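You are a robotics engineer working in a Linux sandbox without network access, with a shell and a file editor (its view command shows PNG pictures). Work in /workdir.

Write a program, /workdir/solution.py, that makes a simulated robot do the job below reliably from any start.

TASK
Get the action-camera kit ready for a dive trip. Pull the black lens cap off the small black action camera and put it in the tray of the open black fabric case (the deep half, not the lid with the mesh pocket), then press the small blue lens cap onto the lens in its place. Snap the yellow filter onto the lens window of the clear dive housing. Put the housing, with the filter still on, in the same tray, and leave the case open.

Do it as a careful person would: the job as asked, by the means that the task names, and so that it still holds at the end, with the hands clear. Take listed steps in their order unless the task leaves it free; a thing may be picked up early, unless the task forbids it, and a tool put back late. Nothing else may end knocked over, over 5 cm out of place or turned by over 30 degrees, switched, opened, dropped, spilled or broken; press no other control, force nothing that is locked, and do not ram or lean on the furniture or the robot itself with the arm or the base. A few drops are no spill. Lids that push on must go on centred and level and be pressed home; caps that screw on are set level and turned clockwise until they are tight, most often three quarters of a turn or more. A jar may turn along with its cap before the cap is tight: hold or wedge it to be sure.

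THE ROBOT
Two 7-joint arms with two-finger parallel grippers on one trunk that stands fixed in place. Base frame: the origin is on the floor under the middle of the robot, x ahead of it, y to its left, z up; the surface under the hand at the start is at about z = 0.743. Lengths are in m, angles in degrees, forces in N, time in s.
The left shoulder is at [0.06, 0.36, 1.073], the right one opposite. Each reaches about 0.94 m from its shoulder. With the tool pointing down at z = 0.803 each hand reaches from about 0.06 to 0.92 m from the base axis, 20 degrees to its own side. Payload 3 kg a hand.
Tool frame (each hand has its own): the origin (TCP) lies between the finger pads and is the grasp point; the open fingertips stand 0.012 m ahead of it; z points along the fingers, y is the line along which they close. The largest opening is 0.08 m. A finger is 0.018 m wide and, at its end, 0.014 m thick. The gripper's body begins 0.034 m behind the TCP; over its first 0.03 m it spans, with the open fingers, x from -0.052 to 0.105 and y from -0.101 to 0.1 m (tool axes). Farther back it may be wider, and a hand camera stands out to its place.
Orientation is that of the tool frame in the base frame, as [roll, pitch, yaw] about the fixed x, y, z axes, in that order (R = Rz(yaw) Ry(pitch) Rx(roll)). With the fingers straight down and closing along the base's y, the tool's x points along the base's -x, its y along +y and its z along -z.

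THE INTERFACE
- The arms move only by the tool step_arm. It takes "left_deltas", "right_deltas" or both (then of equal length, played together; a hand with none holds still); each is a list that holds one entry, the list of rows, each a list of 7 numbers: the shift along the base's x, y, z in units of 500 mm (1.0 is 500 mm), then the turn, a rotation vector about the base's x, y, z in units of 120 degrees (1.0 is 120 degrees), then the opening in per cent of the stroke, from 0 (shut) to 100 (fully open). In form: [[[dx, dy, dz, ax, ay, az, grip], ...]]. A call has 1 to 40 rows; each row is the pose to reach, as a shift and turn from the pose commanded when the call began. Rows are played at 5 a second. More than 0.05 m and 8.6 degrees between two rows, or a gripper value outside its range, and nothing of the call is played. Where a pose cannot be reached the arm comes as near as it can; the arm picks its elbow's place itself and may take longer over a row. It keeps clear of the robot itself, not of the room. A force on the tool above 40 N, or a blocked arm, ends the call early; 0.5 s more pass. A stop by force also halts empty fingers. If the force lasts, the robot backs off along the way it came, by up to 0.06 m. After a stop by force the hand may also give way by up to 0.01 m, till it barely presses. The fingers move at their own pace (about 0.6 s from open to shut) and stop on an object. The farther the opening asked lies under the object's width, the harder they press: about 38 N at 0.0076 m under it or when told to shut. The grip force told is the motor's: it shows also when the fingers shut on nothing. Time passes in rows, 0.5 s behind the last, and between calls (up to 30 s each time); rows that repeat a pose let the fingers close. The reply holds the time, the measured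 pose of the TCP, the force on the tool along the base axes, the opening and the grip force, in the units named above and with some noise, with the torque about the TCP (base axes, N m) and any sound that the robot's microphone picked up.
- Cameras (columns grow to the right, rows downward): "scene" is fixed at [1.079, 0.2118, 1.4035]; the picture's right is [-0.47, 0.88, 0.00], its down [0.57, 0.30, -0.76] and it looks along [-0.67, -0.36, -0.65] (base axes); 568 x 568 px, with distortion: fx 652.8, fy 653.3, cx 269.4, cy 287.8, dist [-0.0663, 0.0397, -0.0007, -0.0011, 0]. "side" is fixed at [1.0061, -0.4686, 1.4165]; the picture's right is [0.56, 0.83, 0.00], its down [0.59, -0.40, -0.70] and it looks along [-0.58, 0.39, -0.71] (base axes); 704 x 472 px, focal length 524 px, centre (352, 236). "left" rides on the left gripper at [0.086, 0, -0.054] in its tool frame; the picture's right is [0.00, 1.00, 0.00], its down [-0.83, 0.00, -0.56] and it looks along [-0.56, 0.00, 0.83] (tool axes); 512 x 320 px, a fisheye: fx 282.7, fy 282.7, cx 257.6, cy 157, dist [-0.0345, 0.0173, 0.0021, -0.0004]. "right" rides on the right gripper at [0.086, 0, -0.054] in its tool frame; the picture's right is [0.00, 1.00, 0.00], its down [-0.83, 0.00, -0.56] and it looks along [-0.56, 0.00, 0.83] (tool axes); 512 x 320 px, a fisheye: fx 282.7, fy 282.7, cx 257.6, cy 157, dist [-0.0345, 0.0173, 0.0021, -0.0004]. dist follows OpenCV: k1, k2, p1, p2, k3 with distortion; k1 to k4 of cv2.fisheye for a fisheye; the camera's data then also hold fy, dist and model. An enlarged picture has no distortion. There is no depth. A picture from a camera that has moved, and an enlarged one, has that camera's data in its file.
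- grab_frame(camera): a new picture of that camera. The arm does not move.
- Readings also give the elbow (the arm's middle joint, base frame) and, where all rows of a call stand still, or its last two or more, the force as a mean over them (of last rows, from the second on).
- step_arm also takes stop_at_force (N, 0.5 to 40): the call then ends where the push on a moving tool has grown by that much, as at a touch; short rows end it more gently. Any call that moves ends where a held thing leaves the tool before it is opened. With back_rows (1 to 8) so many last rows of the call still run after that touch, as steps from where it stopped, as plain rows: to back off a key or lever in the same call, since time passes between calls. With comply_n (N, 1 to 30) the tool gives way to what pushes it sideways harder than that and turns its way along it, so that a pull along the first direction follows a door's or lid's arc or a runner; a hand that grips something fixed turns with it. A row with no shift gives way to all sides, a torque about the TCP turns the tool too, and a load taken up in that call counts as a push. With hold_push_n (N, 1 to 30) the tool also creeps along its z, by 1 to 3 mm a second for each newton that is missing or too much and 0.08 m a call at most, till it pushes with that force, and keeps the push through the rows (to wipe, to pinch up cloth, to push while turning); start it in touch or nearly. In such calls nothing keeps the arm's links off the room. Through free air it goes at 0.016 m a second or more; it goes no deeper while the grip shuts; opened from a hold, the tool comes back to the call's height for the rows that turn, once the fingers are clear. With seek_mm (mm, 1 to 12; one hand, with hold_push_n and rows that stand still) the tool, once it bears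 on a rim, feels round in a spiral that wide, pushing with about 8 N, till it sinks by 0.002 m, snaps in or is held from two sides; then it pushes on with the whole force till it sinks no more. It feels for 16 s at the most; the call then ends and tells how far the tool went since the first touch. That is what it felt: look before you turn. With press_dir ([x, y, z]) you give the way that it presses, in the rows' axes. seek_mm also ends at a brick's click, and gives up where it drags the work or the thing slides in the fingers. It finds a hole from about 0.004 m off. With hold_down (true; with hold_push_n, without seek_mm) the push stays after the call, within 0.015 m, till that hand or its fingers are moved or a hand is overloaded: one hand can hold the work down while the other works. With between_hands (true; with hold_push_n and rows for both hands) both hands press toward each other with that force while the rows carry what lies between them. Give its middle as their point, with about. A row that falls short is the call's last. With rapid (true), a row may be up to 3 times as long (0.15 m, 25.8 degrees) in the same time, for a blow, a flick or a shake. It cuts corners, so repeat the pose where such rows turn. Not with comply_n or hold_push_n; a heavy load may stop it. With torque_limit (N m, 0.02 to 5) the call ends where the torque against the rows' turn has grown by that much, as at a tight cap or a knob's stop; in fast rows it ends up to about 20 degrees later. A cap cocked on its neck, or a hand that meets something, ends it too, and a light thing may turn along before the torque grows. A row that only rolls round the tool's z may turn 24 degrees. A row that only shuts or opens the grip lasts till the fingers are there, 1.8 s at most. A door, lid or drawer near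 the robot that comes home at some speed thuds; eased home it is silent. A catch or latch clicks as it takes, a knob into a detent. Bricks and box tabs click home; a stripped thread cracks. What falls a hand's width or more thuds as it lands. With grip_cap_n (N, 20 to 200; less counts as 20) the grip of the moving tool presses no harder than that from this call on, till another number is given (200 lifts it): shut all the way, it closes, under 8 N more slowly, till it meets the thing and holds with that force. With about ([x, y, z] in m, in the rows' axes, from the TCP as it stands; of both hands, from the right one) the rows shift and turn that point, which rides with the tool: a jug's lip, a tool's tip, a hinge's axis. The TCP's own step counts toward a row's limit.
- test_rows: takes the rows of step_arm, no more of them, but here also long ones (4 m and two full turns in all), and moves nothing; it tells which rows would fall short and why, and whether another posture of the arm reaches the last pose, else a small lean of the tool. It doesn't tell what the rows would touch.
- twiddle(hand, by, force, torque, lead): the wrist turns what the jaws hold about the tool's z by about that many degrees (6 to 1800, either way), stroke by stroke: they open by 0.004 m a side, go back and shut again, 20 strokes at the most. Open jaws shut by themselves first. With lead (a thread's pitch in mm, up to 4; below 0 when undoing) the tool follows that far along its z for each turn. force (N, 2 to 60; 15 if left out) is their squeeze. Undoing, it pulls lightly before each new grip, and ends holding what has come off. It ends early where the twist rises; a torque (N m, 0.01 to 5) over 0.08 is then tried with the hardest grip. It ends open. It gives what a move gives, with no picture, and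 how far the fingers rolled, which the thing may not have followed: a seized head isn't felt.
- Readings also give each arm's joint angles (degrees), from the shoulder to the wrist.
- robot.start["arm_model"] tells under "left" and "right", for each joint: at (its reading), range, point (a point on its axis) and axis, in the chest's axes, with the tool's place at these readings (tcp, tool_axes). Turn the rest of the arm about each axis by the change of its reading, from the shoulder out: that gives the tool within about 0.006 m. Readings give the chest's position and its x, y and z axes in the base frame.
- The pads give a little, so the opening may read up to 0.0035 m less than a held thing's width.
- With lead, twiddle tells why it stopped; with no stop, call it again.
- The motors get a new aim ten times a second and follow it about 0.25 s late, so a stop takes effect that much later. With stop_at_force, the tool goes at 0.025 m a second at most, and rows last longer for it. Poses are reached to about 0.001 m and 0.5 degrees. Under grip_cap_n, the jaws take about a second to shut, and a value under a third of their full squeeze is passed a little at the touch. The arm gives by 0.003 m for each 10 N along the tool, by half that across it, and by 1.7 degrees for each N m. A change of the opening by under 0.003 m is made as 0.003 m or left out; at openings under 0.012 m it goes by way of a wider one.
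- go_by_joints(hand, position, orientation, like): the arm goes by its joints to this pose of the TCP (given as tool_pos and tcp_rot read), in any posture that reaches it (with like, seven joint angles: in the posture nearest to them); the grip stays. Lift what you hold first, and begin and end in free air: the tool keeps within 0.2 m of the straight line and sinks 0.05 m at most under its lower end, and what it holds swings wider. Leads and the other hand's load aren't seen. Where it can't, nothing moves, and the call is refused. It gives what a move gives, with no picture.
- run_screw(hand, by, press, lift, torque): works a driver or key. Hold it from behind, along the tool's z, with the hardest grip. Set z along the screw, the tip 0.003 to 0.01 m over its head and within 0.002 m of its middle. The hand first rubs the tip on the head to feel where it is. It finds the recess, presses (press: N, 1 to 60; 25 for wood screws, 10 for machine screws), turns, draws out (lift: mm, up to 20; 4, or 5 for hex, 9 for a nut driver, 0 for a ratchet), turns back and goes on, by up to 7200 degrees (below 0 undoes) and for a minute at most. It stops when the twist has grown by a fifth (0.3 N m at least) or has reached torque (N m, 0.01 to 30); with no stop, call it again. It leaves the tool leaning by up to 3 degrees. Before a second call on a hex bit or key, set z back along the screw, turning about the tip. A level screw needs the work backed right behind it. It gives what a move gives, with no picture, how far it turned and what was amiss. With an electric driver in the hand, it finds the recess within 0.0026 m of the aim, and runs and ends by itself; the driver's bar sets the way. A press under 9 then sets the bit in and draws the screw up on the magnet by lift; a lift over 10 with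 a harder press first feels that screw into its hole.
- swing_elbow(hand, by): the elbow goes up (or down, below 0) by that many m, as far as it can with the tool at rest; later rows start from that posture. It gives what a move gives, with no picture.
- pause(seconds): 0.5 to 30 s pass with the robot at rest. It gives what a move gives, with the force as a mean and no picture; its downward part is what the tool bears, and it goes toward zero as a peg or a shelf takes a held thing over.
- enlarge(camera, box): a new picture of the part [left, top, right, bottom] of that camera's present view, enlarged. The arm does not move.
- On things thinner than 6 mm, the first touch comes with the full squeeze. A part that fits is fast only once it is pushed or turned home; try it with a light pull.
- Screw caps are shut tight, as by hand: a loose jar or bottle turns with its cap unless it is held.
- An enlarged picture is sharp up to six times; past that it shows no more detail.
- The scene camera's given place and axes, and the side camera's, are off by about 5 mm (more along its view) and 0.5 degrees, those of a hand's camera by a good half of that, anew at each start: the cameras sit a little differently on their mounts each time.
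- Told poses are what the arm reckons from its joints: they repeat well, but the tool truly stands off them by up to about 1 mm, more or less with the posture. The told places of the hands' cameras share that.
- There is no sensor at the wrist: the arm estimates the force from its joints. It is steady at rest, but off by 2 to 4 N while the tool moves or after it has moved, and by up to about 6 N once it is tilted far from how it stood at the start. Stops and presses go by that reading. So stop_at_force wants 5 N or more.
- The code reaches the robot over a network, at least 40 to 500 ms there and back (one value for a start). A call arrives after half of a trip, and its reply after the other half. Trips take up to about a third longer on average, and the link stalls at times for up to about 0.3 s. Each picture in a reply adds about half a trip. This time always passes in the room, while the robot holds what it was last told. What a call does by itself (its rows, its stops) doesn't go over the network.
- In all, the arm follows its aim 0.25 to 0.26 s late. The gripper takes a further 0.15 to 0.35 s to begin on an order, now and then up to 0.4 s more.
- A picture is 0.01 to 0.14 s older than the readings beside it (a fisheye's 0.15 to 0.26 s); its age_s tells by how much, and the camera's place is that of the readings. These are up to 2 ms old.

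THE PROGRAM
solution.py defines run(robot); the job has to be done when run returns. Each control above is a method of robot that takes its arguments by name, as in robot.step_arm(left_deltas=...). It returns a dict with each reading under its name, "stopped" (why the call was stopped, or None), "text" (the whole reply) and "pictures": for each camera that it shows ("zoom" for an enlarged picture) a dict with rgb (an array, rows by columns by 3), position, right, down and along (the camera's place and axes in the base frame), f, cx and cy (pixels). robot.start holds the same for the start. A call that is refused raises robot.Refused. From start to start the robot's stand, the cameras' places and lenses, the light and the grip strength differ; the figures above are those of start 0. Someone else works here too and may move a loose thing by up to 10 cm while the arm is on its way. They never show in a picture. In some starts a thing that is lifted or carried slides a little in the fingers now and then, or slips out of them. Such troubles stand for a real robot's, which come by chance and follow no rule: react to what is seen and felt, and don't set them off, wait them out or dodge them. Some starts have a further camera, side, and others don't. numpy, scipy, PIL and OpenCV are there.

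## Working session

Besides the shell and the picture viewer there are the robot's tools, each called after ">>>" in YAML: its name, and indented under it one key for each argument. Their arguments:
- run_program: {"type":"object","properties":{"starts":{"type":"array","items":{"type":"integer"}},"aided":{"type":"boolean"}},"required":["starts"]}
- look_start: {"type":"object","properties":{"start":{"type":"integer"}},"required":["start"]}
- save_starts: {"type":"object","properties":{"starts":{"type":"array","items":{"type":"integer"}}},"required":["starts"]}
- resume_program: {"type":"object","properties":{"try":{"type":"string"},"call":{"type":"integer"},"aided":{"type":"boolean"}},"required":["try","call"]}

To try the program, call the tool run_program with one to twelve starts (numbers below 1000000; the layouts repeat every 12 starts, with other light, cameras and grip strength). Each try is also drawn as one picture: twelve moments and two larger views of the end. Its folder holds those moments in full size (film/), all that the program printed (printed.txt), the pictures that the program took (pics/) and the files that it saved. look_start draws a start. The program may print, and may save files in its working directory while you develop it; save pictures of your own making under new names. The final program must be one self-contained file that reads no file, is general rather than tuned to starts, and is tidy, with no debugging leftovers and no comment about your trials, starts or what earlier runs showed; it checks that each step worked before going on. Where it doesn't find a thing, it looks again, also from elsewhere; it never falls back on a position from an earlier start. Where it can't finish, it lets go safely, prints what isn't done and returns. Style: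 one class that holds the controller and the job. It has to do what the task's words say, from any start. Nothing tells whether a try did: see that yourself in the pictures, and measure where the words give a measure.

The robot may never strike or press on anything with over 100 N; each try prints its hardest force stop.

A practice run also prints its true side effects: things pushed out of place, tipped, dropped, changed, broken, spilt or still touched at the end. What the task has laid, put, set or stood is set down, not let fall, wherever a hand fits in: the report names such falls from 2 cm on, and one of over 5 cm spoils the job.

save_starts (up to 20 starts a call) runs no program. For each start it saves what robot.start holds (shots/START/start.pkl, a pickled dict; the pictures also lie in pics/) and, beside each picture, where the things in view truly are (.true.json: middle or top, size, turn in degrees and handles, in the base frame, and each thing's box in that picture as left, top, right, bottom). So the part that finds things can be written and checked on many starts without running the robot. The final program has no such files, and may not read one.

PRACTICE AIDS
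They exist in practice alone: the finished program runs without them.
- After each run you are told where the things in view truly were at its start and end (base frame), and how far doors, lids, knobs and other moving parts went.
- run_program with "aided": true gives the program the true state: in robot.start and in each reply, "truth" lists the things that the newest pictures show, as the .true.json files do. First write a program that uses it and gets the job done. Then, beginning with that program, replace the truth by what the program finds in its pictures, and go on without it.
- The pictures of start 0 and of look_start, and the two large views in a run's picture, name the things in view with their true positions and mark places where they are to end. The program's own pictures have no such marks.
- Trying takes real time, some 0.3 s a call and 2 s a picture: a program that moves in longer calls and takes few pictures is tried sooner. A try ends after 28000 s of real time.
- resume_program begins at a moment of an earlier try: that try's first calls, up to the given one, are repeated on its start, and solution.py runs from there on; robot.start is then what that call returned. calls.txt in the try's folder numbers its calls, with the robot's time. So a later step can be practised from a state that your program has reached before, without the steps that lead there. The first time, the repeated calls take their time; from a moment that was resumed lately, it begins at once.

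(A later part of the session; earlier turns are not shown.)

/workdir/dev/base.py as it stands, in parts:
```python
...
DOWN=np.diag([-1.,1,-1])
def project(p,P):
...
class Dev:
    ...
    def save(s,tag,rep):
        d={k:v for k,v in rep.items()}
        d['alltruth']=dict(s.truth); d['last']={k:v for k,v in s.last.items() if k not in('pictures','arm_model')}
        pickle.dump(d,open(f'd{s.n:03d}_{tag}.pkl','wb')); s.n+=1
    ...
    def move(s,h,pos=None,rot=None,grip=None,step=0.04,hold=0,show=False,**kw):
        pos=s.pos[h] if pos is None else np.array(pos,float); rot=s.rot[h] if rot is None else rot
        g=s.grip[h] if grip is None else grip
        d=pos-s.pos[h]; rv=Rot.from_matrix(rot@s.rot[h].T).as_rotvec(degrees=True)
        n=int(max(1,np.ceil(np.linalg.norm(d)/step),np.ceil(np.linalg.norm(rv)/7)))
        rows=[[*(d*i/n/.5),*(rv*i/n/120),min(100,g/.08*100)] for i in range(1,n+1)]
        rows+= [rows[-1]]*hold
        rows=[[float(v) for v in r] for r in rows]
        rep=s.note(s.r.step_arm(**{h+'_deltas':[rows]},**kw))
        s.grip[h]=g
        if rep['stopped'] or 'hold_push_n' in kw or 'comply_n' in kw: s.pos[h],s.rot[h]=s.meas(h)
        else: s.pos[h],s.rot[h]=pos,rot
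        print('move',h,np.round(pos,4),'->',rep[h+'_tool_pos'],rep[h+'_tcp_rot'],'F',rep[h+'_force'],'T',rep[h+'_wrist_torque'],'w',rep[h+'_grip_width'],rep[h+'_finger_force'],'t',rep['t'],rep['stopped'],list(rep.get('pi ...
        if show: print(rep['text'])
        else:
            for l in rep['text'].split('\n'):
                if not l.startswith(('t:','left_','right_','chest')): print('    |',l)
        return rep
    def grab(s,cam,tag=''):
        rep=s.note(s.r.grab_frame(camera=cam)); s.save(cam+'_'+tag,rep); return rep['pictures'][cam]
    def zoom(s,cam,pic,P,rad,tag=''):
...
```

```bash
cd /workdir; ls runs/002_start0 runs/002_start0/pics; cut -c1-260 runs/002_start0/printed.txt; cat runs/002_start0/calls.txt | cut -c1-150
```

```text
runs/002_start0:
calls.txt
d000_zoom_scene_camera.pkl
d001_zoom_scene_housing.pkl
d002_zoom_side_camera.pkl
d003_zoom_side_housing.pkl
d004_zoom_side_filter.pkl
d005_zoom_side_blue.pkl
d006_zoom_side_tray.pkl
d007_right_black.pkl
d008_zoom_right_black.pkl
d009_right_black.pkl
d010_zoom_right_black.pkl
d011_right_clear.pkl
d012_zoom_right_clear.pkl
d013_right_clear.pkl
d014_zoom_right_clear.pkl
d015_right_blue.pkl
d016_zoom_right_blue.pkl
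d017_right_blue.pkl
d018_zoom_right_blue.pkl
d019_right_yellow.pkl
d020_zoom_right_yellow.pkl
d021_right_yellow.pkl
d022_zoom_right_yellow.pkl
d023_right_tray.pkl
d024_zoom_right_tray.pkl
film
film.png
pics
printed.txt
solution.py

runs/002_start0/pics:
000_left.json
000_left.png
000_right.json
000_right.png
000_scene.json
000_scene.png
000_side.json
000_side.png
001_zoom.json
001_zoom.png
002_zoom.json
002_zoom.png
003_zoom.json
003_zoom.png
004_zoom.json
004_zoom.png
005_zoom.json
005_zoom.png
006_zoom.json
006_zoom.png
007_zoom.json
007_zoom.png
011_right.json
011_right.png
012_zoom.json
012_zoom.png
014_right.json
014_right.png
015_zoom.json
015_zoom.png
017_right.json
017_right.png
018_zoom.json
018_zoom.png
021_right.json
021_right.png
022_zoom.json
022_zoom.png
024_right.json
024_right.png
025_zoom.json
025_zoom.png
027_right.json
027_right.png
028_zoom.json
028_zoom.png
031_right.json
031_right.png
032_zoom.json
032_zoom.png
034_right.json
034_right.png
035_zoom.json
035_zoom.png
037_right.json
037_right.png
039_zoom.json
039_zoom.png
<class 'list'> ['Refused', 'start']
['action camera', 'clear dive housing', 'black storage case tray', 'yellow dive filter', 'camera record button', 'housing thumb screw', 'housing latch', 'black lens cap', 'camera power button', 'camera battery door', 'housing buckle', 'blue lens cap', 'housing
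zoom scene camera [103, 314, 190, 401] (568, 568, 3) {'position': array([1.079 , 0.2118, 1.4035]), 'right': array([-0.4667,  0.8844,  0.    ]), 'down': array([ 0.5719,  0.3018, -0.7628]), 'along': array([-0.6746, -0.356 , -0.6466]), 'f': 4222.0, 'cx': 1081.7, 
zoom scene housing [240, 348, 333, 442] (568, 568, 3) {'position': array([1.079 , 0.2118, 1.4035]), 'right': array([-0.4667,  0.8844,  0.    ]), 'down': array([ 0.5719,  0.3018, -0.7628]), 'along': array([-0.6746, -0.356 , -0.6466]), 'f': 3917.1, 'cx': 180.6, 
zoom side camera [304, 284, 382, 362] (472, 704, 3) {'position': array([ 1.0061, -0.4686,  1.4165]), 'right': array([0.558 , 0.8298, 0.    ]), 'down': array([ 0.5899, -0.3967, -0.7033]), 'along': array([-0.5837,  0.3925, -0.7109]), 'f': 3168.0, 'cx': 406.5, 'c
zoom side housing [399, 221, 469, 291] (472, 704, 3) {'position': array([ 1.0061, -0.4686,  1.4165]), 'right': array([0.558 , 0.8298, 0.    ]), 'down': array([ 0.5899, -0.3967, -0.7033]), 'along': array([-0.5837,  0.3925, -0.7109]), 'f': 3530.1, 'cx': -200.9, 
zoom side filter [472, 210, 515, 253] (472, 704, 3) {'position': array([ 1.0061, -0.4686,  1.4165]), 'right': array([0.558 , 0.8298, 0.    ]), 'down': array([ 0.5899, -0.3967, -0.7033]), 'along': array([-0.5837,  0.3925, -0.7109]), 'f': 5746.7, 'cx': -1201.2, 
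zoom side blue [335, 233, 381, 279] (472, 704, 3) {'position': array([ 1.0061, -0.4686,  1.4165]), 'right': array([0.558 , 0.8298, 0.    ]), 'down': array([ 0.5899, -0.3967, -0.7033]), 'along': array([-0.5837,  0.3925, -0.7109]), 'f': 5371.9, 'cx': 290.4, 'cy'
zoom side tray [373, 299, 506, 431] (472, 704, 3) {'position': array([ 1.0061, -0.4686,  1.4165]), 'right': array([0.558 , 0.8298, 0.    ]), 'down': array([ 0.5899, -0.3967, -0.7033]), 'along': array([-0.5837,  0.3925, -0.7109]), 'f': 1872.0, 'cx': 39.1, 'cy':
move left [0.45 0.35 1.05] -> [0.4503, 0.3492, 1.05] [-180.0, 0.0, 179.9] F [-0.3, -1.5, -0.2] T [0.11, -0.05, -0.06] w 0.0799 0.1 t 3.8 None []
t: 3.8
left_tool_pos: [0.4503, 0.3492, 1.05]
left_tcp_rot: [-180.0, 0.0, 179.9]
left_force: [-0.3, -1.5, -0.2]
left_wrist_torque: [0.11, -0.05, -0.06]
left_grip_width: 0.0799
left_finger_force: 0.1
left_joint angles: [10.3, -26.6, -8.4, 148.6, -4.4, 57.8, 5.1]
left_elbow: [-0.005, 0.3839, 1.3921]
right_tool_pos: [0.4149, -0.3099, 1.0078]
right_tcp_rot: [180.0, -0.1, -179.9]
right_force: [0.1, -0.2, 0.5]
right_wrist_torque: [0.0, -0.02, 0.04]
right_grip_width: 0.0799
right_finger_force: 0.1
right_joint angles: [3.9, -29.0, 4.2, 157.5, 2.6, 51.7, 5.9]
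right_elbow: [-0.0222, -0.3602, 1.389]
left joints allow a turn about the tool's z of: [260.0, -170.0]
chest position: [0.0001, -0.0001, 1.0729]
chest axes: [[1.0, 0.0, 0.0], [0.0, 1.0, 0.0], [0.0, 0.0, 1.0]]
move right [ 0.5984 -0.205   0.8605] -> [0.5985, -0.2045, 0.8603] [-179.9, -0.2, -179.9] F [-1.0, -1.9, 0.4] T [0.28, -0.09, 0.18] w 0.0799 0.1 t 6.0 None []
    | right joints allow a turn about the tool's z of: [140.0, -260.0]
zoom right black [155, 57, 355, 256] (512, 512, 3) {'position': array([ 0.5121, -0.2039,  0.9147]), 'right': array([-0.0031,  1.    , -0.0022]), 'down': array([0.8271, 0.0037, 0.5622]), 'along': array([ 5.622e-01, -1.000e-04, -8.271e-01]), 'f': 656.1, 'cx': 26
move right [ 0.6484 -0.205   0.8411] -> [0.6487, -0.2045, 0.8413] [179.9, -33.9, -179.7] F [-0.3, 0.3, 0.0] T [-0.12, 0.12, 0.2] w 0.0799 0.0 t 8.2 None []
    | right joints allow a turn about the tool's z of: [120.0, -250.0]
zoom right black [149, 50, 361, 262] (512, 512, 3) {'position': array([ 0.6072, -0.2042,  0.9344]), 'right': array([-0.0047,  1.    ,  0.0013]), 'down': array([1.    , 0.0047, 0.0076]), 'along': array([ 0.0076,  0.0014, -1.    ]), 'f': 609.1, 'cx': 262.7, 'cy'
move right [ 0.5804 -0.021   0.8525] -> [0.5799, -0.0208, 0.8522] [-179.8, 0.1, -179.9] F [-0.7, 0.4, 0.7] T [-0.01, -0.13, 0.02] w 0.0799 0.1 t 10.5 None []
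    | right joints allow a turn about the tool's z of: [120.0, -280.0]
zoom right clear [156, 57, 355, 256] (512, 512, 3) {'position': array([ 0.4935, -0.02  ,  0.9065]), 'right': array([-0.0021,  1.    , -0.0027]), 'down': array([0.8249, 0.0033, 0.5652]), 'along': array([ 0.5652, -0.0011, -0.8249]), 'f': 658.8, 'cx': 261.6, 'cy'
move right [ 0.6304 -0.021   0.8331] -> [0.6305, -0.0209, 0.833] [179.7, -33.9, -179.7] F [-1.9, 1.9, 0.1] T [-0.2, -0.02, 0.22] w 0.0799 0.0 t 12.7 None []
    | right joints allow a turn about the tool's z of: [100.0, -250.0]
zoom right clear [149, 50, 361, 262] (512, 512, 3) {'position': array([ 0.5892, -0.0206,  0.9261]), 'right': array([-0.0031,  1.    ,  0.0043]), 'down': array([1.    , 0.0031, 0.0069]), 'along': array([ 0.0069,  0.0043, -1.    ]), 'f': 609.1, 'cx': 262.7, 'cy'
move right [ 0.4954 -0.118   0.8335] -> [0.4951, -0.1184, 0.8338] [179.9, -0.2, 179.9] F [-0.2, 1.4, 1.1] T [-0.24, -0.03, 0.17] w 0.0799 0.0 t 14.9 None []
    | right joints allow a turn about the tool's z of: [130.0, -280.0]
zoom right blue [198, 99, 314, 215] (512, 512, 3) {'position': array([ 0.4092, -0.1172,  0.8881]), 'right': array([7.e-04, 1.e+00, 9.e-04]), 'down': array([ 0.8285, -0.0011,  0.56  ]), 'along': array([ 5.599e-01,  4.000e-04, -8.285e-01]), 'f': 1206.9, 'cx': 26
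move right [ 0.5454 -0.118   0.8141] -> [0.5458, -0.1178, 0.814] [179.9, -34.0, -179.7] F [-1.3, 1.2, -0.2] T [-0.2, 0.04, 0.29] w 0.0799 0.0 t 17.1 None []
    | right joints allow a turn about the tool's z of: [110.0, -260.0]
zoom right blue [194, 94, 317, 217] (512, 512, 3) {'position': array([ 0.5045, -0.1176,  0.9075]), 'right': array([-0.0043,  1.    ,  0.0014]), 'down': array([1.    , 0.0043, 0.0071]), 'along': array([ 0.0071,  0.0014, -1.    ]), 'f': 1134.6, 'cx': 264.8, 'cy'
move right [0.5834 0.119  0.8345] -> [0.5829, 0.1192, 0.8342] [-179.9, -0.1, 179.9] F [-1.6, 0.9, -0.3] T [-0.12, -0.15, 0.15] w 0.0799 0.0 t 19.8 None []
    | right joints allow a turn about the tool's z of: [100.0, -280.0]
zoom right yellow [180, 81, 329, 230] (512, 512, 3) {'position': array([0.4973, 0.1207, 0.8891]), 'right': array([ 0.0016,  1.    , -0.0021]), 'down': array([ 8.270e-01, -2.000e-04,  5.623e-01]), 'along': array([ 0.5623, -0.0026, -0.827 ]), 'f': 919.0, 'cx': 2
move right [0.6334 0.119  0.8151] -> [0.6181, 0.1191, 0.8207] [179.9, -23.9, -179.8] F [-0.4, 2.9, -0.6] T [-0.29, 0.07, 0.35] w 0.0799 0.0 t 21.8 None []
    | right hand out of reach, approached as far as the arm can: row 4 (row 4: the arm is stretched; short by 0.006 m and 3.0 degrees)
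    | right joints allow a turn about the tool's z of: [80.0, -250.0]
zoom right yellow [176, 82, 335, 240] (512, 512, 3) {'position': array([0.5612, 0.1195, 0.9056]), 'right': array([-0.004 ,  1.    ,  0.0017]), 'down': array([0.9833, 0.0036, 0.182 ]), 'along': array([ 0.182 ,  0.0023, -0.9833]), 'f': 854.0, 'cx': 263.0, 'cy': 
move right [ 0.6914 -0.141   0.9007] -> [0.6762, -0.141, 0.9068] [179.9, 10.2, -179.8] F [0.4, -0.9, -1.0] T [0.1, 0.12, -0.02] w 0.0799 0.1 t 24.8 None []
    | right joints allow a turn about the tool's z of: [130.0, -260.0]
zoom right tray [145, 24, 366, 244] (512, 512, 3) {'position': array([ 0.5816, -0.1406,  0.9445]), 'right': array([-0.0043,  1.    ,  0.0011]), 'down': array([0.7133, 0.0022, 0.7008]), 'along': array([ 0.7008,  0.0038, -0.7133]), 'f': 563.2, 'cx': 261.3, 'cy':
1 0.1 s enlarge
2 0.3 s enlarge
3 0.4 s enlarge
4 0.6 s enlarge
5 0.8 s enlarge
6 0.9 s enlarge
7 1.1 s enlarge
8 3.8 s step_arm
9 6.0 s step_arm
10 6.1 s grab_frame
11 6.3 s enlarge
12 8.2 s step_arm
13 8.3 s grab_frame
14 8.5 s enlarge
15 10.5 s step_arm
16 10.6 s grab_frame
17 10.8 s enlarge
18 12.7 s step_arm
19 12.8 s grab_frame
20 12.9 s enlarge
21 14.9 s step_arm
22 15.0 s grab_frame
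23 15.2 s enlarge
24 17.1 s step_arm
25 17.2 s grab_frame
26 17.4 s enlarge
27 19.8 s step_arm
28 19.9 s grab_frame
29 20.1 s enlarge
30 21.8 s step_arm
31 21.9 s grab_frame
32 22.1 s enlarge
33 24.8 s step_arm
34 24.9 s grab_frame
35 25.1 s enlarge
```

View /workdir/runs/002_start0/film.png

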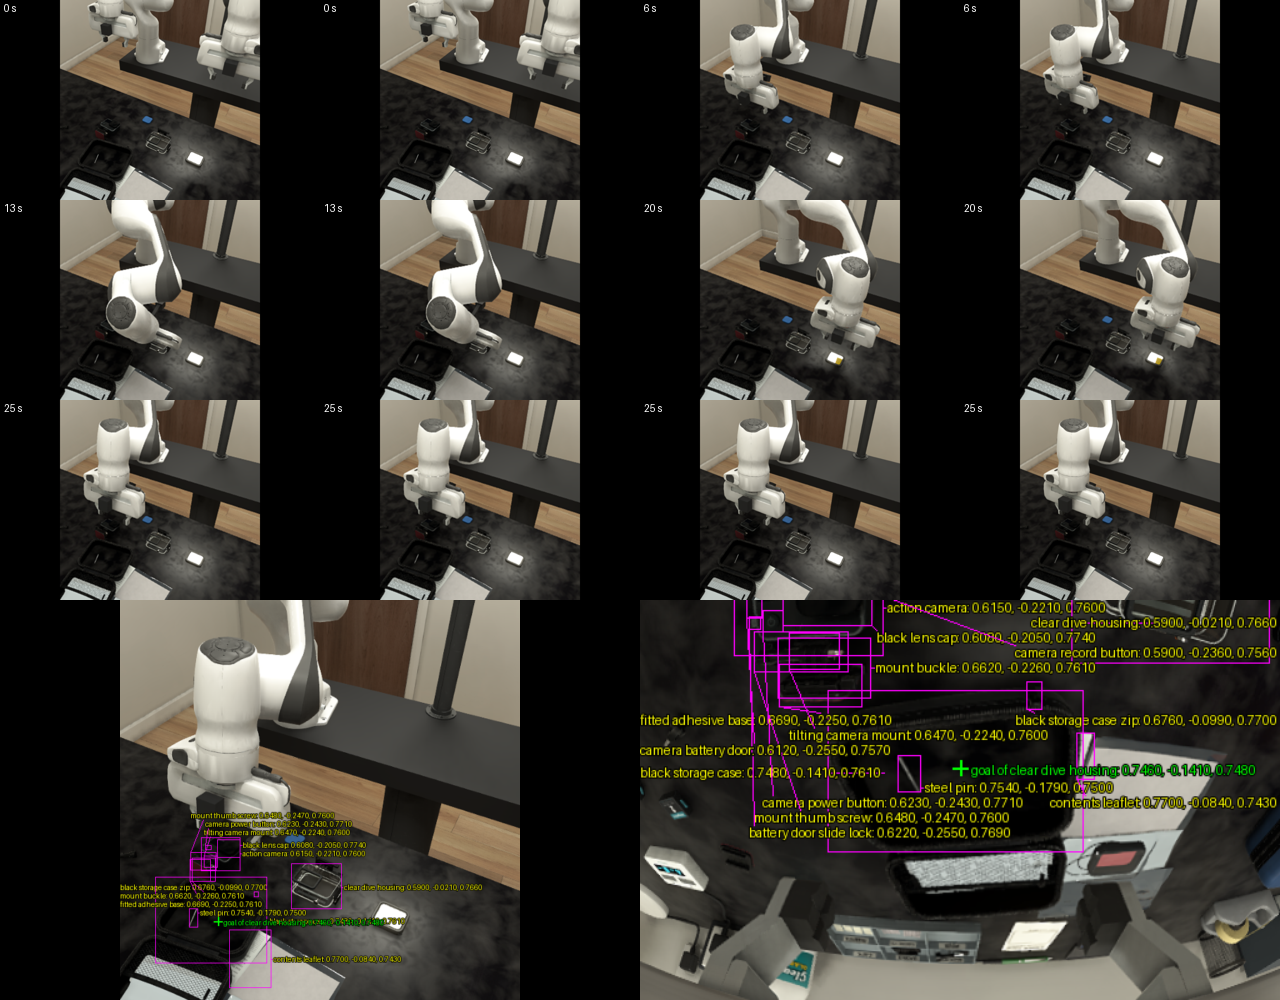

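```bash
cd /workdir; cat > dev/mont.py <<'E'
import sys,cv2,numpy as np
def mont(ims,cols,out,gamma=1.0,size=None):
    ims=[cv2.imread(i) if isinstance(i,str) else i for i in ims]
    if size: ims=[cv2.resize(i,None,fx=size/max(i.shape[:2]),fy=size/max(i.shape[:2]),interpolation=cv2.INTER_AREA) for i in ims]
    h=max(i.shape[0] for i in ims); w=max(i.shape[1] for i in ims)
    rows=-(-len(ims)//cols)
    M=np.zeros((rows*h,cols*w,3),np.uint8)
    for k,i in enumerate(ims):
        if i.ndim==2: i=np.dstack([i]*3)
        M[k//cols*h:k//cols*h+i.shape[0],k%cols*w:k%cols*w+i.shape[1]]=i
    M=(255*(M/255.)**gamma).astype(np.uint8)
    cv2.imwrite(out,M)
if __name__=='__main__':
    mont(sys.argv[5:],int(sys.argv[2]),sys.argv[1],float(sys.argv[3]),int(sys.argv[4]))
E
p=runs/002_start0/pics; python3 dev/mont.py dev/out/a.png 2 0.55 0 $p/001_zoom.png $p/003_zoom.png $p/012_zoom.png $p/015_zoom.png;  python3 dev/mont.py dev/out/b.png 2 0.7 0 $p/002_zoom.png $p/004_zoom.png $p/018_zoom.png $p/022_zoom.png; python3 dev/mont.py dev/out/c.png 4 0.7 450 $p/005_zoom.png $p/006_zoom.png $p/007_zoom.png $p/039_zoom.png $p/025_zoom.png $p/028_zoom.png $p/032_zoom.png $p/035_zoom.png
```

```text
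(no output)
```

View /workdir/dev/out/a.png

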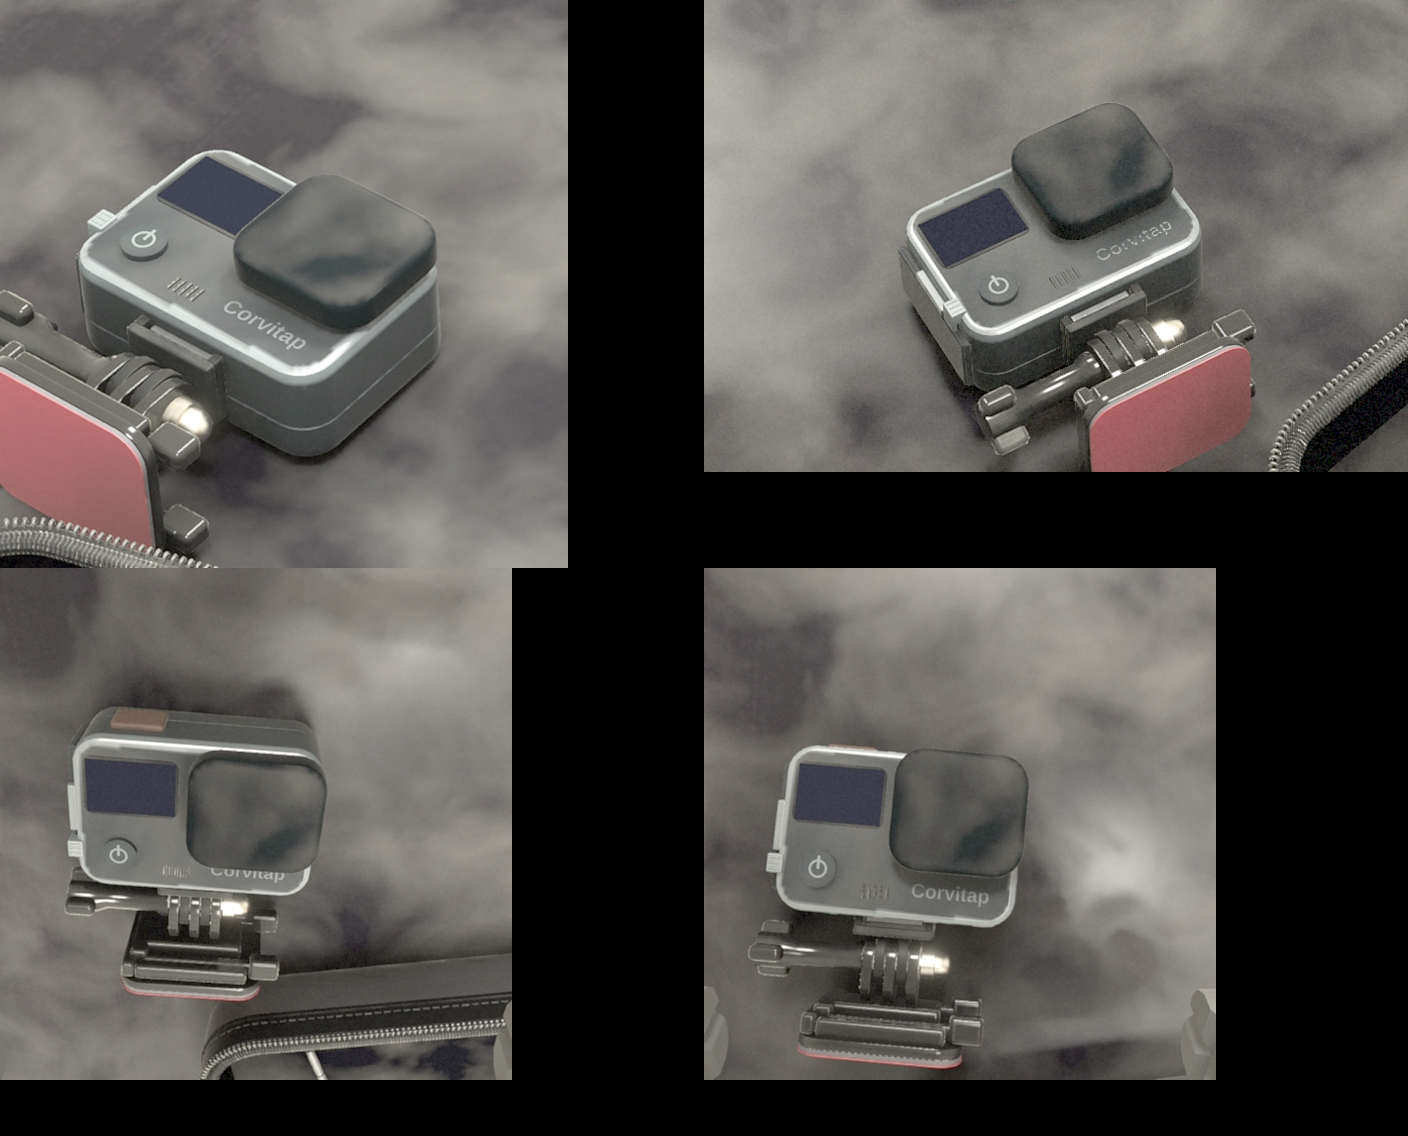

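View /workdir/dev/out/b.png

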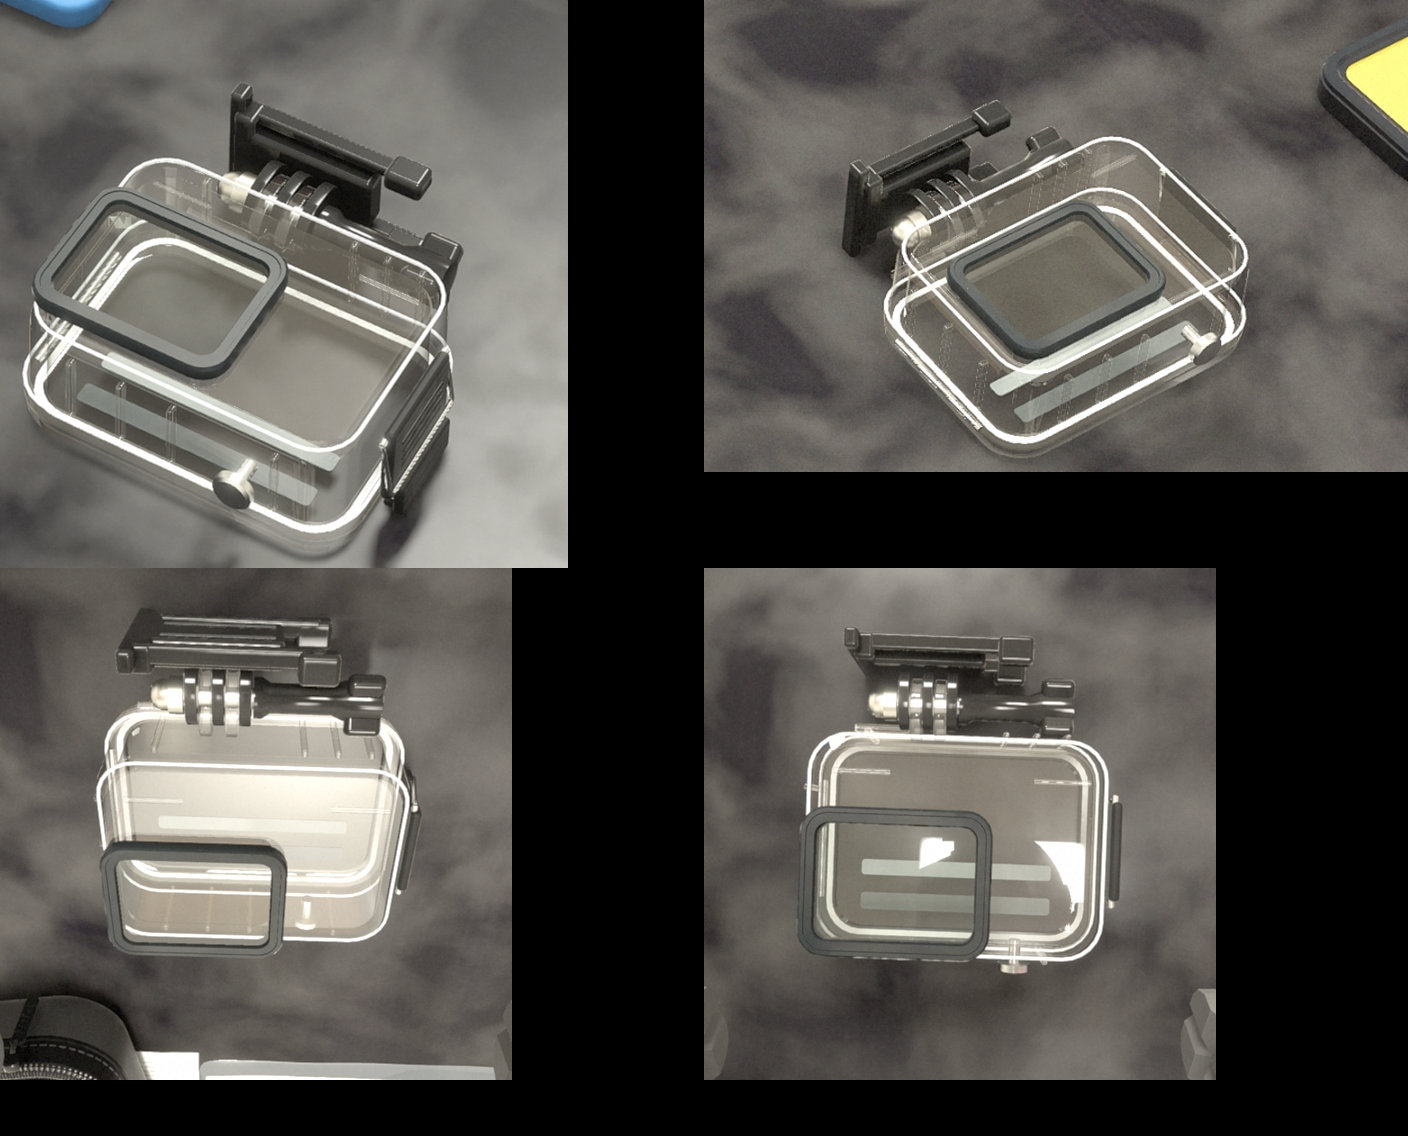

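View /workdir/dev/out/c.png

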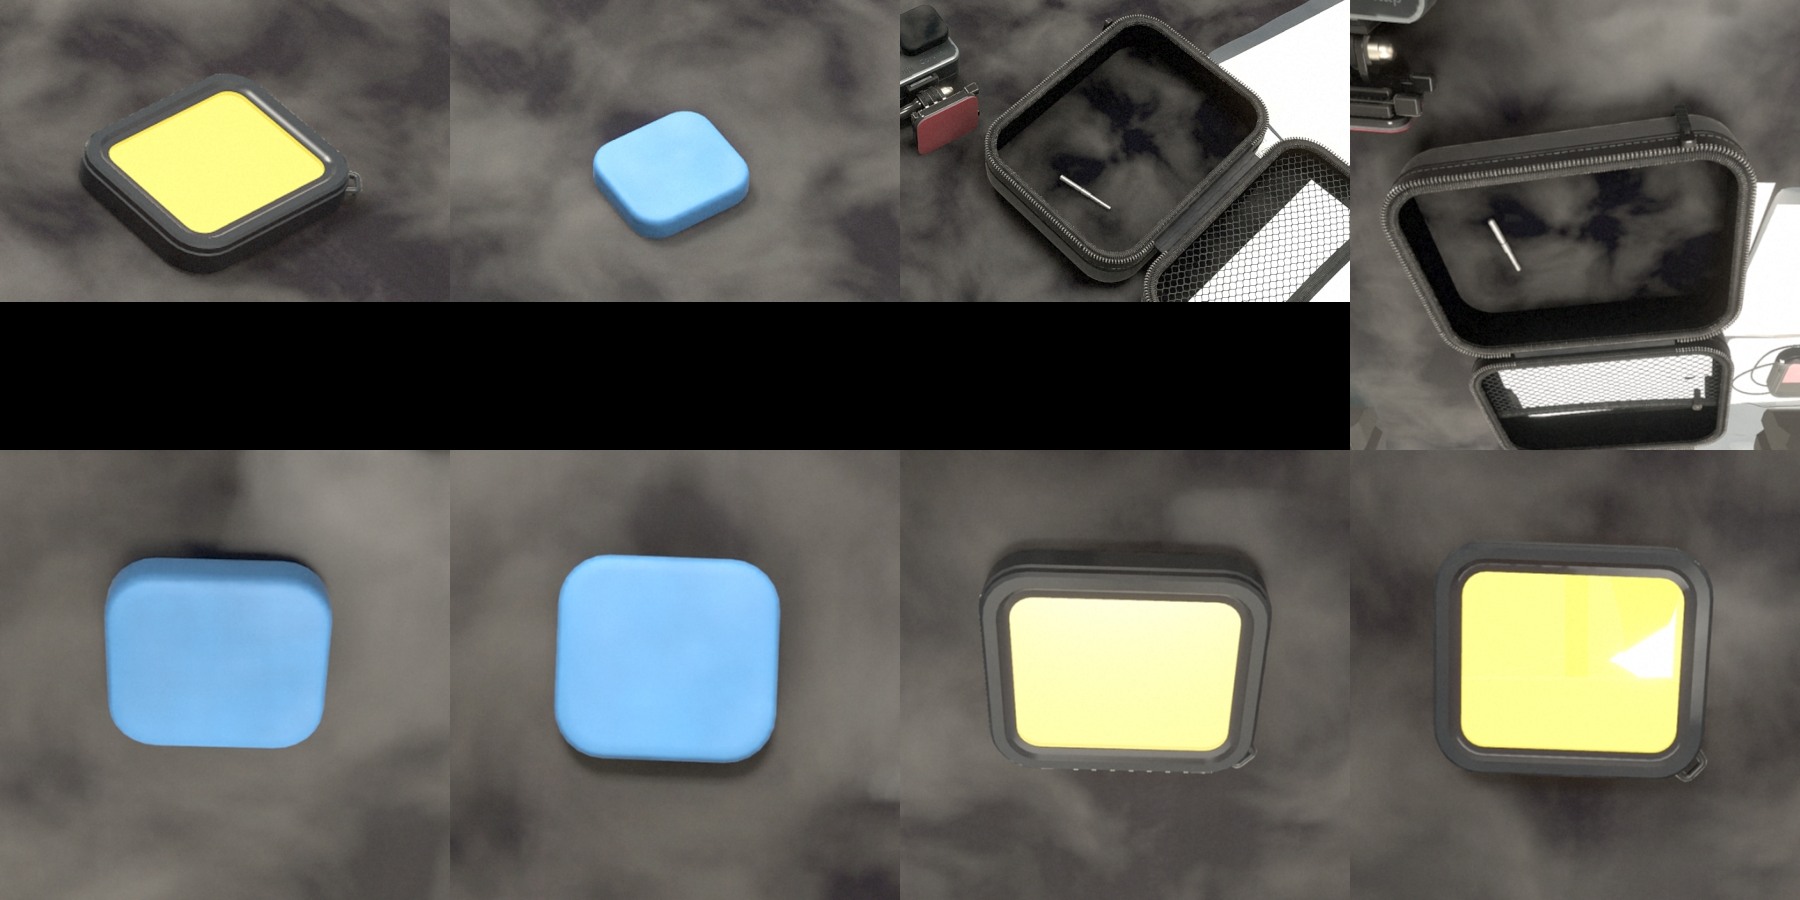

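```bash
cd /workdir; sed -i "s/if rep\['stopped'\] or 'hold_push_n'/if rep['stopped'] or 'out of reach' in rep['text'] or 'hold_push_n'/; s/print('zoom',cam,tag,box,z\['rgb'\].shape,.*/print('zoom',cam,tag,box)/" dev/base.py; cat > dev/e2.py <<'E'
def run(robot):
    s=Dev(robot)
    pic=robot.start['pictures']['scene']
    C=pic['position']
    P=np.array([.55,-.05,.93])
    s.move('left',[.45,.35,1.05])
    v=C-P; v/=np.linalg.norm(v)
    # look along tool y
    z=np.array([0,0,-1.]); z-=v*(z@v); z/=np.linalg.norm(z)
    for tag,R in (('x',np.c_[-v,np.cross(z,-v),z]),('y',np.c_[np.cross(v,z),v,z])):
        s.move('right',P,R,hold=1)
        s.zoom('scene',pic,P-z*.06,.13,tag)
        s.zoom('scene',pic,P-z*.02,.065,tag)
    s.move('right',[.5,-.2,.9],DOWN,hold=1)
    p=s.grab('right','open')
    s.save('zoom_open',robot.enlarge(camera='right',box=[40,120,472,320]))
    s.move('right',grip=.036,hold=3)
    p=s.grab('right','half')
    s.save('zoom_half',robot.enlarge(camera='right',box=[136,170,376,320]))
    s.move('right',grip=0,hold=3)
    p=s.grab('right','shut')
    s.save('zoom_shut',robot.enlarge(camera='right',box=[136,170,376,320]))
E
cat dev/base.py dev/e2.py > solution.py
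```

```text
(no output)
```

>>> run_program:
  starts: [0]
  aided: true

```text
start 0: the program ran to its end; ended at 17 s after 16 calls; force stops 0; side effects: none; picture: runs/003_start0/film.png
truly, at the start (base frame, m): action camera middle [0.615, -0.221, 0.76], turned -95.0 degrees; clear dive housing middle [0.59, -0.021, 0.766], turned -92.0 degrees; black storage case tray top [0.746, -0.141, 0.748], turned -82.0 degrees; yellow dive filter middle [0.593, 0.119, 0.748], turned -92.0 degrees; camera record button middle [0.59, -0.236, 0.756], slid to -0.0 (shut 0.0, open 0.001); housing thumb screw middle [0.561, -0.006, 0.759], turned to 0.0 degrees (shut 0.0, open 180.0); housing latch middle [0.6, 0.021, 0.756], turned to -0.0 degrees (shut 0.0, open 80.0); black lens cap middle [0.608, -0.205, 0.774], turned -95.0 degrees; camera power button middle [0.623, -0.243, 0.771], slid to -0.0 (shut 0.0, open 0.001); camera battery door middle [0.612, -0.255, 0.757], turned to 0.2 degrees (shut 0.0, open 90.0); housing buckle middle [0.549, -0.03, 0.759], turned to 0.0 degrees (shut 0.0, open -50.0); blue lens cap middle [0.505, -0.118, 0.747], turned -92.0 degrees; housing record button middle [0.631, -0.005, 0.759], slid to -0.0 (shut 0.0, open 0.003); mount thumb screw middle [0.648, -0.247, 0.76], turned to 0.0 degrees (shut 0.0, open 180.0); housing back door middle [0.598, -0.021, 0.745], turned to -0.0 degrees (shut 0.0, open 150.0); tilting camera mount middle [0.647, -0.224, 0.76], turned -95.0 degrees
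truly, at the end (base frame, m): action camera middle [0.615, -0.221, 0.76], turned -95.0 degrees; clear dive housing middle [0.59, -0.021, 0.766], turned -92.0 degrees; black storage case tray top [0.746, -0.141, 0.748], turned -82.0 degrees; black lens cap middle [0.608, -0.205, 0.774], turned -95.0 degrees; blue lens cap middle [0.505, -0.118, 0.747], turned -92.0 degrees; camera record button middle [0.59, -0.236, 0.756], slid to -0.0 (shut 0.0, open 0.001); camera power button middle [0.623, -0.243, 0.771], slid to -0.0 (shut 0.0, open 0.001); battery door slide lock middle [0.622, -0.255, 0.769], slid to 0.0 (shut 0.0, open 0.005); camera battery door middle [0.612, -0.255, 0.757], turned to 0.2 degrees (shut 0.0, open 90.0); tilting camera mount middle [0.647, -0.224, 0.76], turned -95.0 degrees; mount thumb screw middle [0.648, -0.247, 0.76], turned to 0.0 degrees (shut 0.0, open 180.0); mount buckle middle [0.662, -0.226, 0.761], turned to 0.0 degrees (shut 0.0, open 50.0); fitted adhesive base middle [0.669, -0.225, 0.761], turned -98.0 degrees; housing buckle middle [0.549, -0.03, 0.759], turned to 0.0 degrees (shut 0.0, open -50.0); black storage case zip middle [0.676, -0.099, 0.77], slid to 0.0 (shut 0.104, open 0.0); housing thumb screw middle [0.561, -0.006, 0.759], turned to 0.0 degrees (shut 0.0, open 180.0)
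truly, parts that move: camera record button slides from 0 (shut) to 1 (open) mm: -0 at the start, -0 to -0 on the way, -0 at the end; housing thumb screw turns from 0 (shut) to 180 (open) degrees: 0 at the start, 0 to 0 on the way, 0 at the end; housing latch turns from 0 (shut) to 80 (open) degrees: -0 at the start, -0 to -0 on the way, -0 at the end; camera power button slides from 0 (shut) to 1 (open) mm: -0 at the start, -0 to -0 on the way, -0 at the end; camera battery door turns from 0 (shut) to 90 (open) degrees: 0.2 at the start, 0.2 to 0.2 on the way, 0.2 at the end; housing buckle turns from 0 (shut) to -50 (open) degrees: 0 at the start, 0 to 0 on the way, 0 at the end; housing record button slides from 0 (shut) to 3 (open) mm: -0 at the start, -0 to -0 on the way, -0 at the end; mount thumb screw turns from 0 (shut) to 180 (open) degrees: 0 at the start, 0 to 0 on the way, 0 at the end
move left [0.45 0.35 1.05] -> [0.4505, 0.3492, 1.0498] [-180.0, 0.0, -180.0] F [-2.1, -1.1, 1.0] T [0.13, -0.25, -0.04] w 0.0799 0.1 t 2.6 None []
    | left joints allow a turn about the tool's z of: [260.0, -170.0]
move right [ 0.55 -0.05  0.93] -> [0.5504, -0.0502, 0.9301] [-179.9, 38.7, -153.8] F [0.0, -0.2, -0.9] T [-0.02, -0.14, 0.09] w 0.0799 0.0 t 5.5 None []
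    | right joints allow a turn about the tool's z of: [20.0, -360.0]
zoom scene x [171, 106, 395, 330]
zoom scene x [226, 196, 338, 308]
move right [ 0.55 -0.05  0.93] -> [0.5519, -0.051, 0.9305] [145.4, 18.1, 141.0] F [0.4, 1.9, 0.0] T [-0.15, 0.03, -0.02] w 0.0799 0.0 t 8.6 None []
    | right hand out of reach, approached as far as the arm can: row 10 (row 10: joint 2, 7 at its end (1 is at the shoulder); short by 0.002 m and 10.0 degrees)
    | right joints allow a turn about the tool's z of: [0.0, -360.0]
zoom scene y [171, 106, 395, 330]
zoom scene y [226, 196, 338, 308]
move right [ 0.5 -0.2  0.9] -> [0.4993, -0.2001, 0.9004] [180.0, -0.1, -179.8] F [-0.3, 2.5, -1.1] T [-0.27, 0.11, 0.13] w 0.0799 0.1 t 11.4 None []
    | right joints allow a turn about the tool's z of: [50.0, -270.0]
move right [ 0.5 -0.2  0.9] -> [0.4993, -0.1998, 0.9003] [180.0, -0.1, -179.8] F [-0.4, 2.5, -1.1] T [-0.27, 0.11, 0.13] w 0.0357 0.0 t 13.7 None []
    | right joints allow a turn about the tool's z of: [50.0, -270.0]
move right [ 0.5 -0.2  0.9] -> [0.4993, -0.1998, 0.9003] [180.0, -0.1, -179.8] F [-0.3, 2.4, -1.1] T [-0.25, 0.1, 0.12] w 0.0 29.1 t 16.1 None []
    | right joints allow a turn about the tool's z of: [50.0, -270.0]
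```

```bash
cd /workdir; cat > dev/h.py <<'E'
import sys; sys.path.insert(0,'dev')
from base import *; from mont import mont; import glob
ims=[]
for f in sorted(glob.glob('runs/003_start0/d00[0-3]*.pkl')):
    d=pickle.load(open(f,'rb')); p=d['pictures']['zoom']; l=d['last']
    P=np.array(l['right_tool_pos']); R=Rot.from_euler('xyz',l['right_tcp_rot'],degrees=True).as_matrix()
    im=p['rgb'][...,::-1].copy()
    ax=1 if '_x' in f else 0
    for a in range(-110,111,10):
        for z in range(-150,21,10):
            q=np.zeros(3); q[ax]=a/1e3; q[2]=z/1e3
            u=project(p,P+R@q); cv2.circle(im,tuple(np.round(u).astype(int)),2 if a%50==0 and z%50==0 else 1,(0,0,255) if a==0 or z==0 else (0,255,0),-1)
    ims.append(im)
mont(ims,2,'dev/out/a.png',.8)
mont([list(pickle.load(open(f,'rb'))['pictures'].values())[0]['rgb'][...,::-1] for f in sorted(glob.glob('runs/003_start0/d00[4-9]*.pkl'))],2,'dev/out/b.png',.8)
E
python3 dev/h.py
```

```text
(no output)
```

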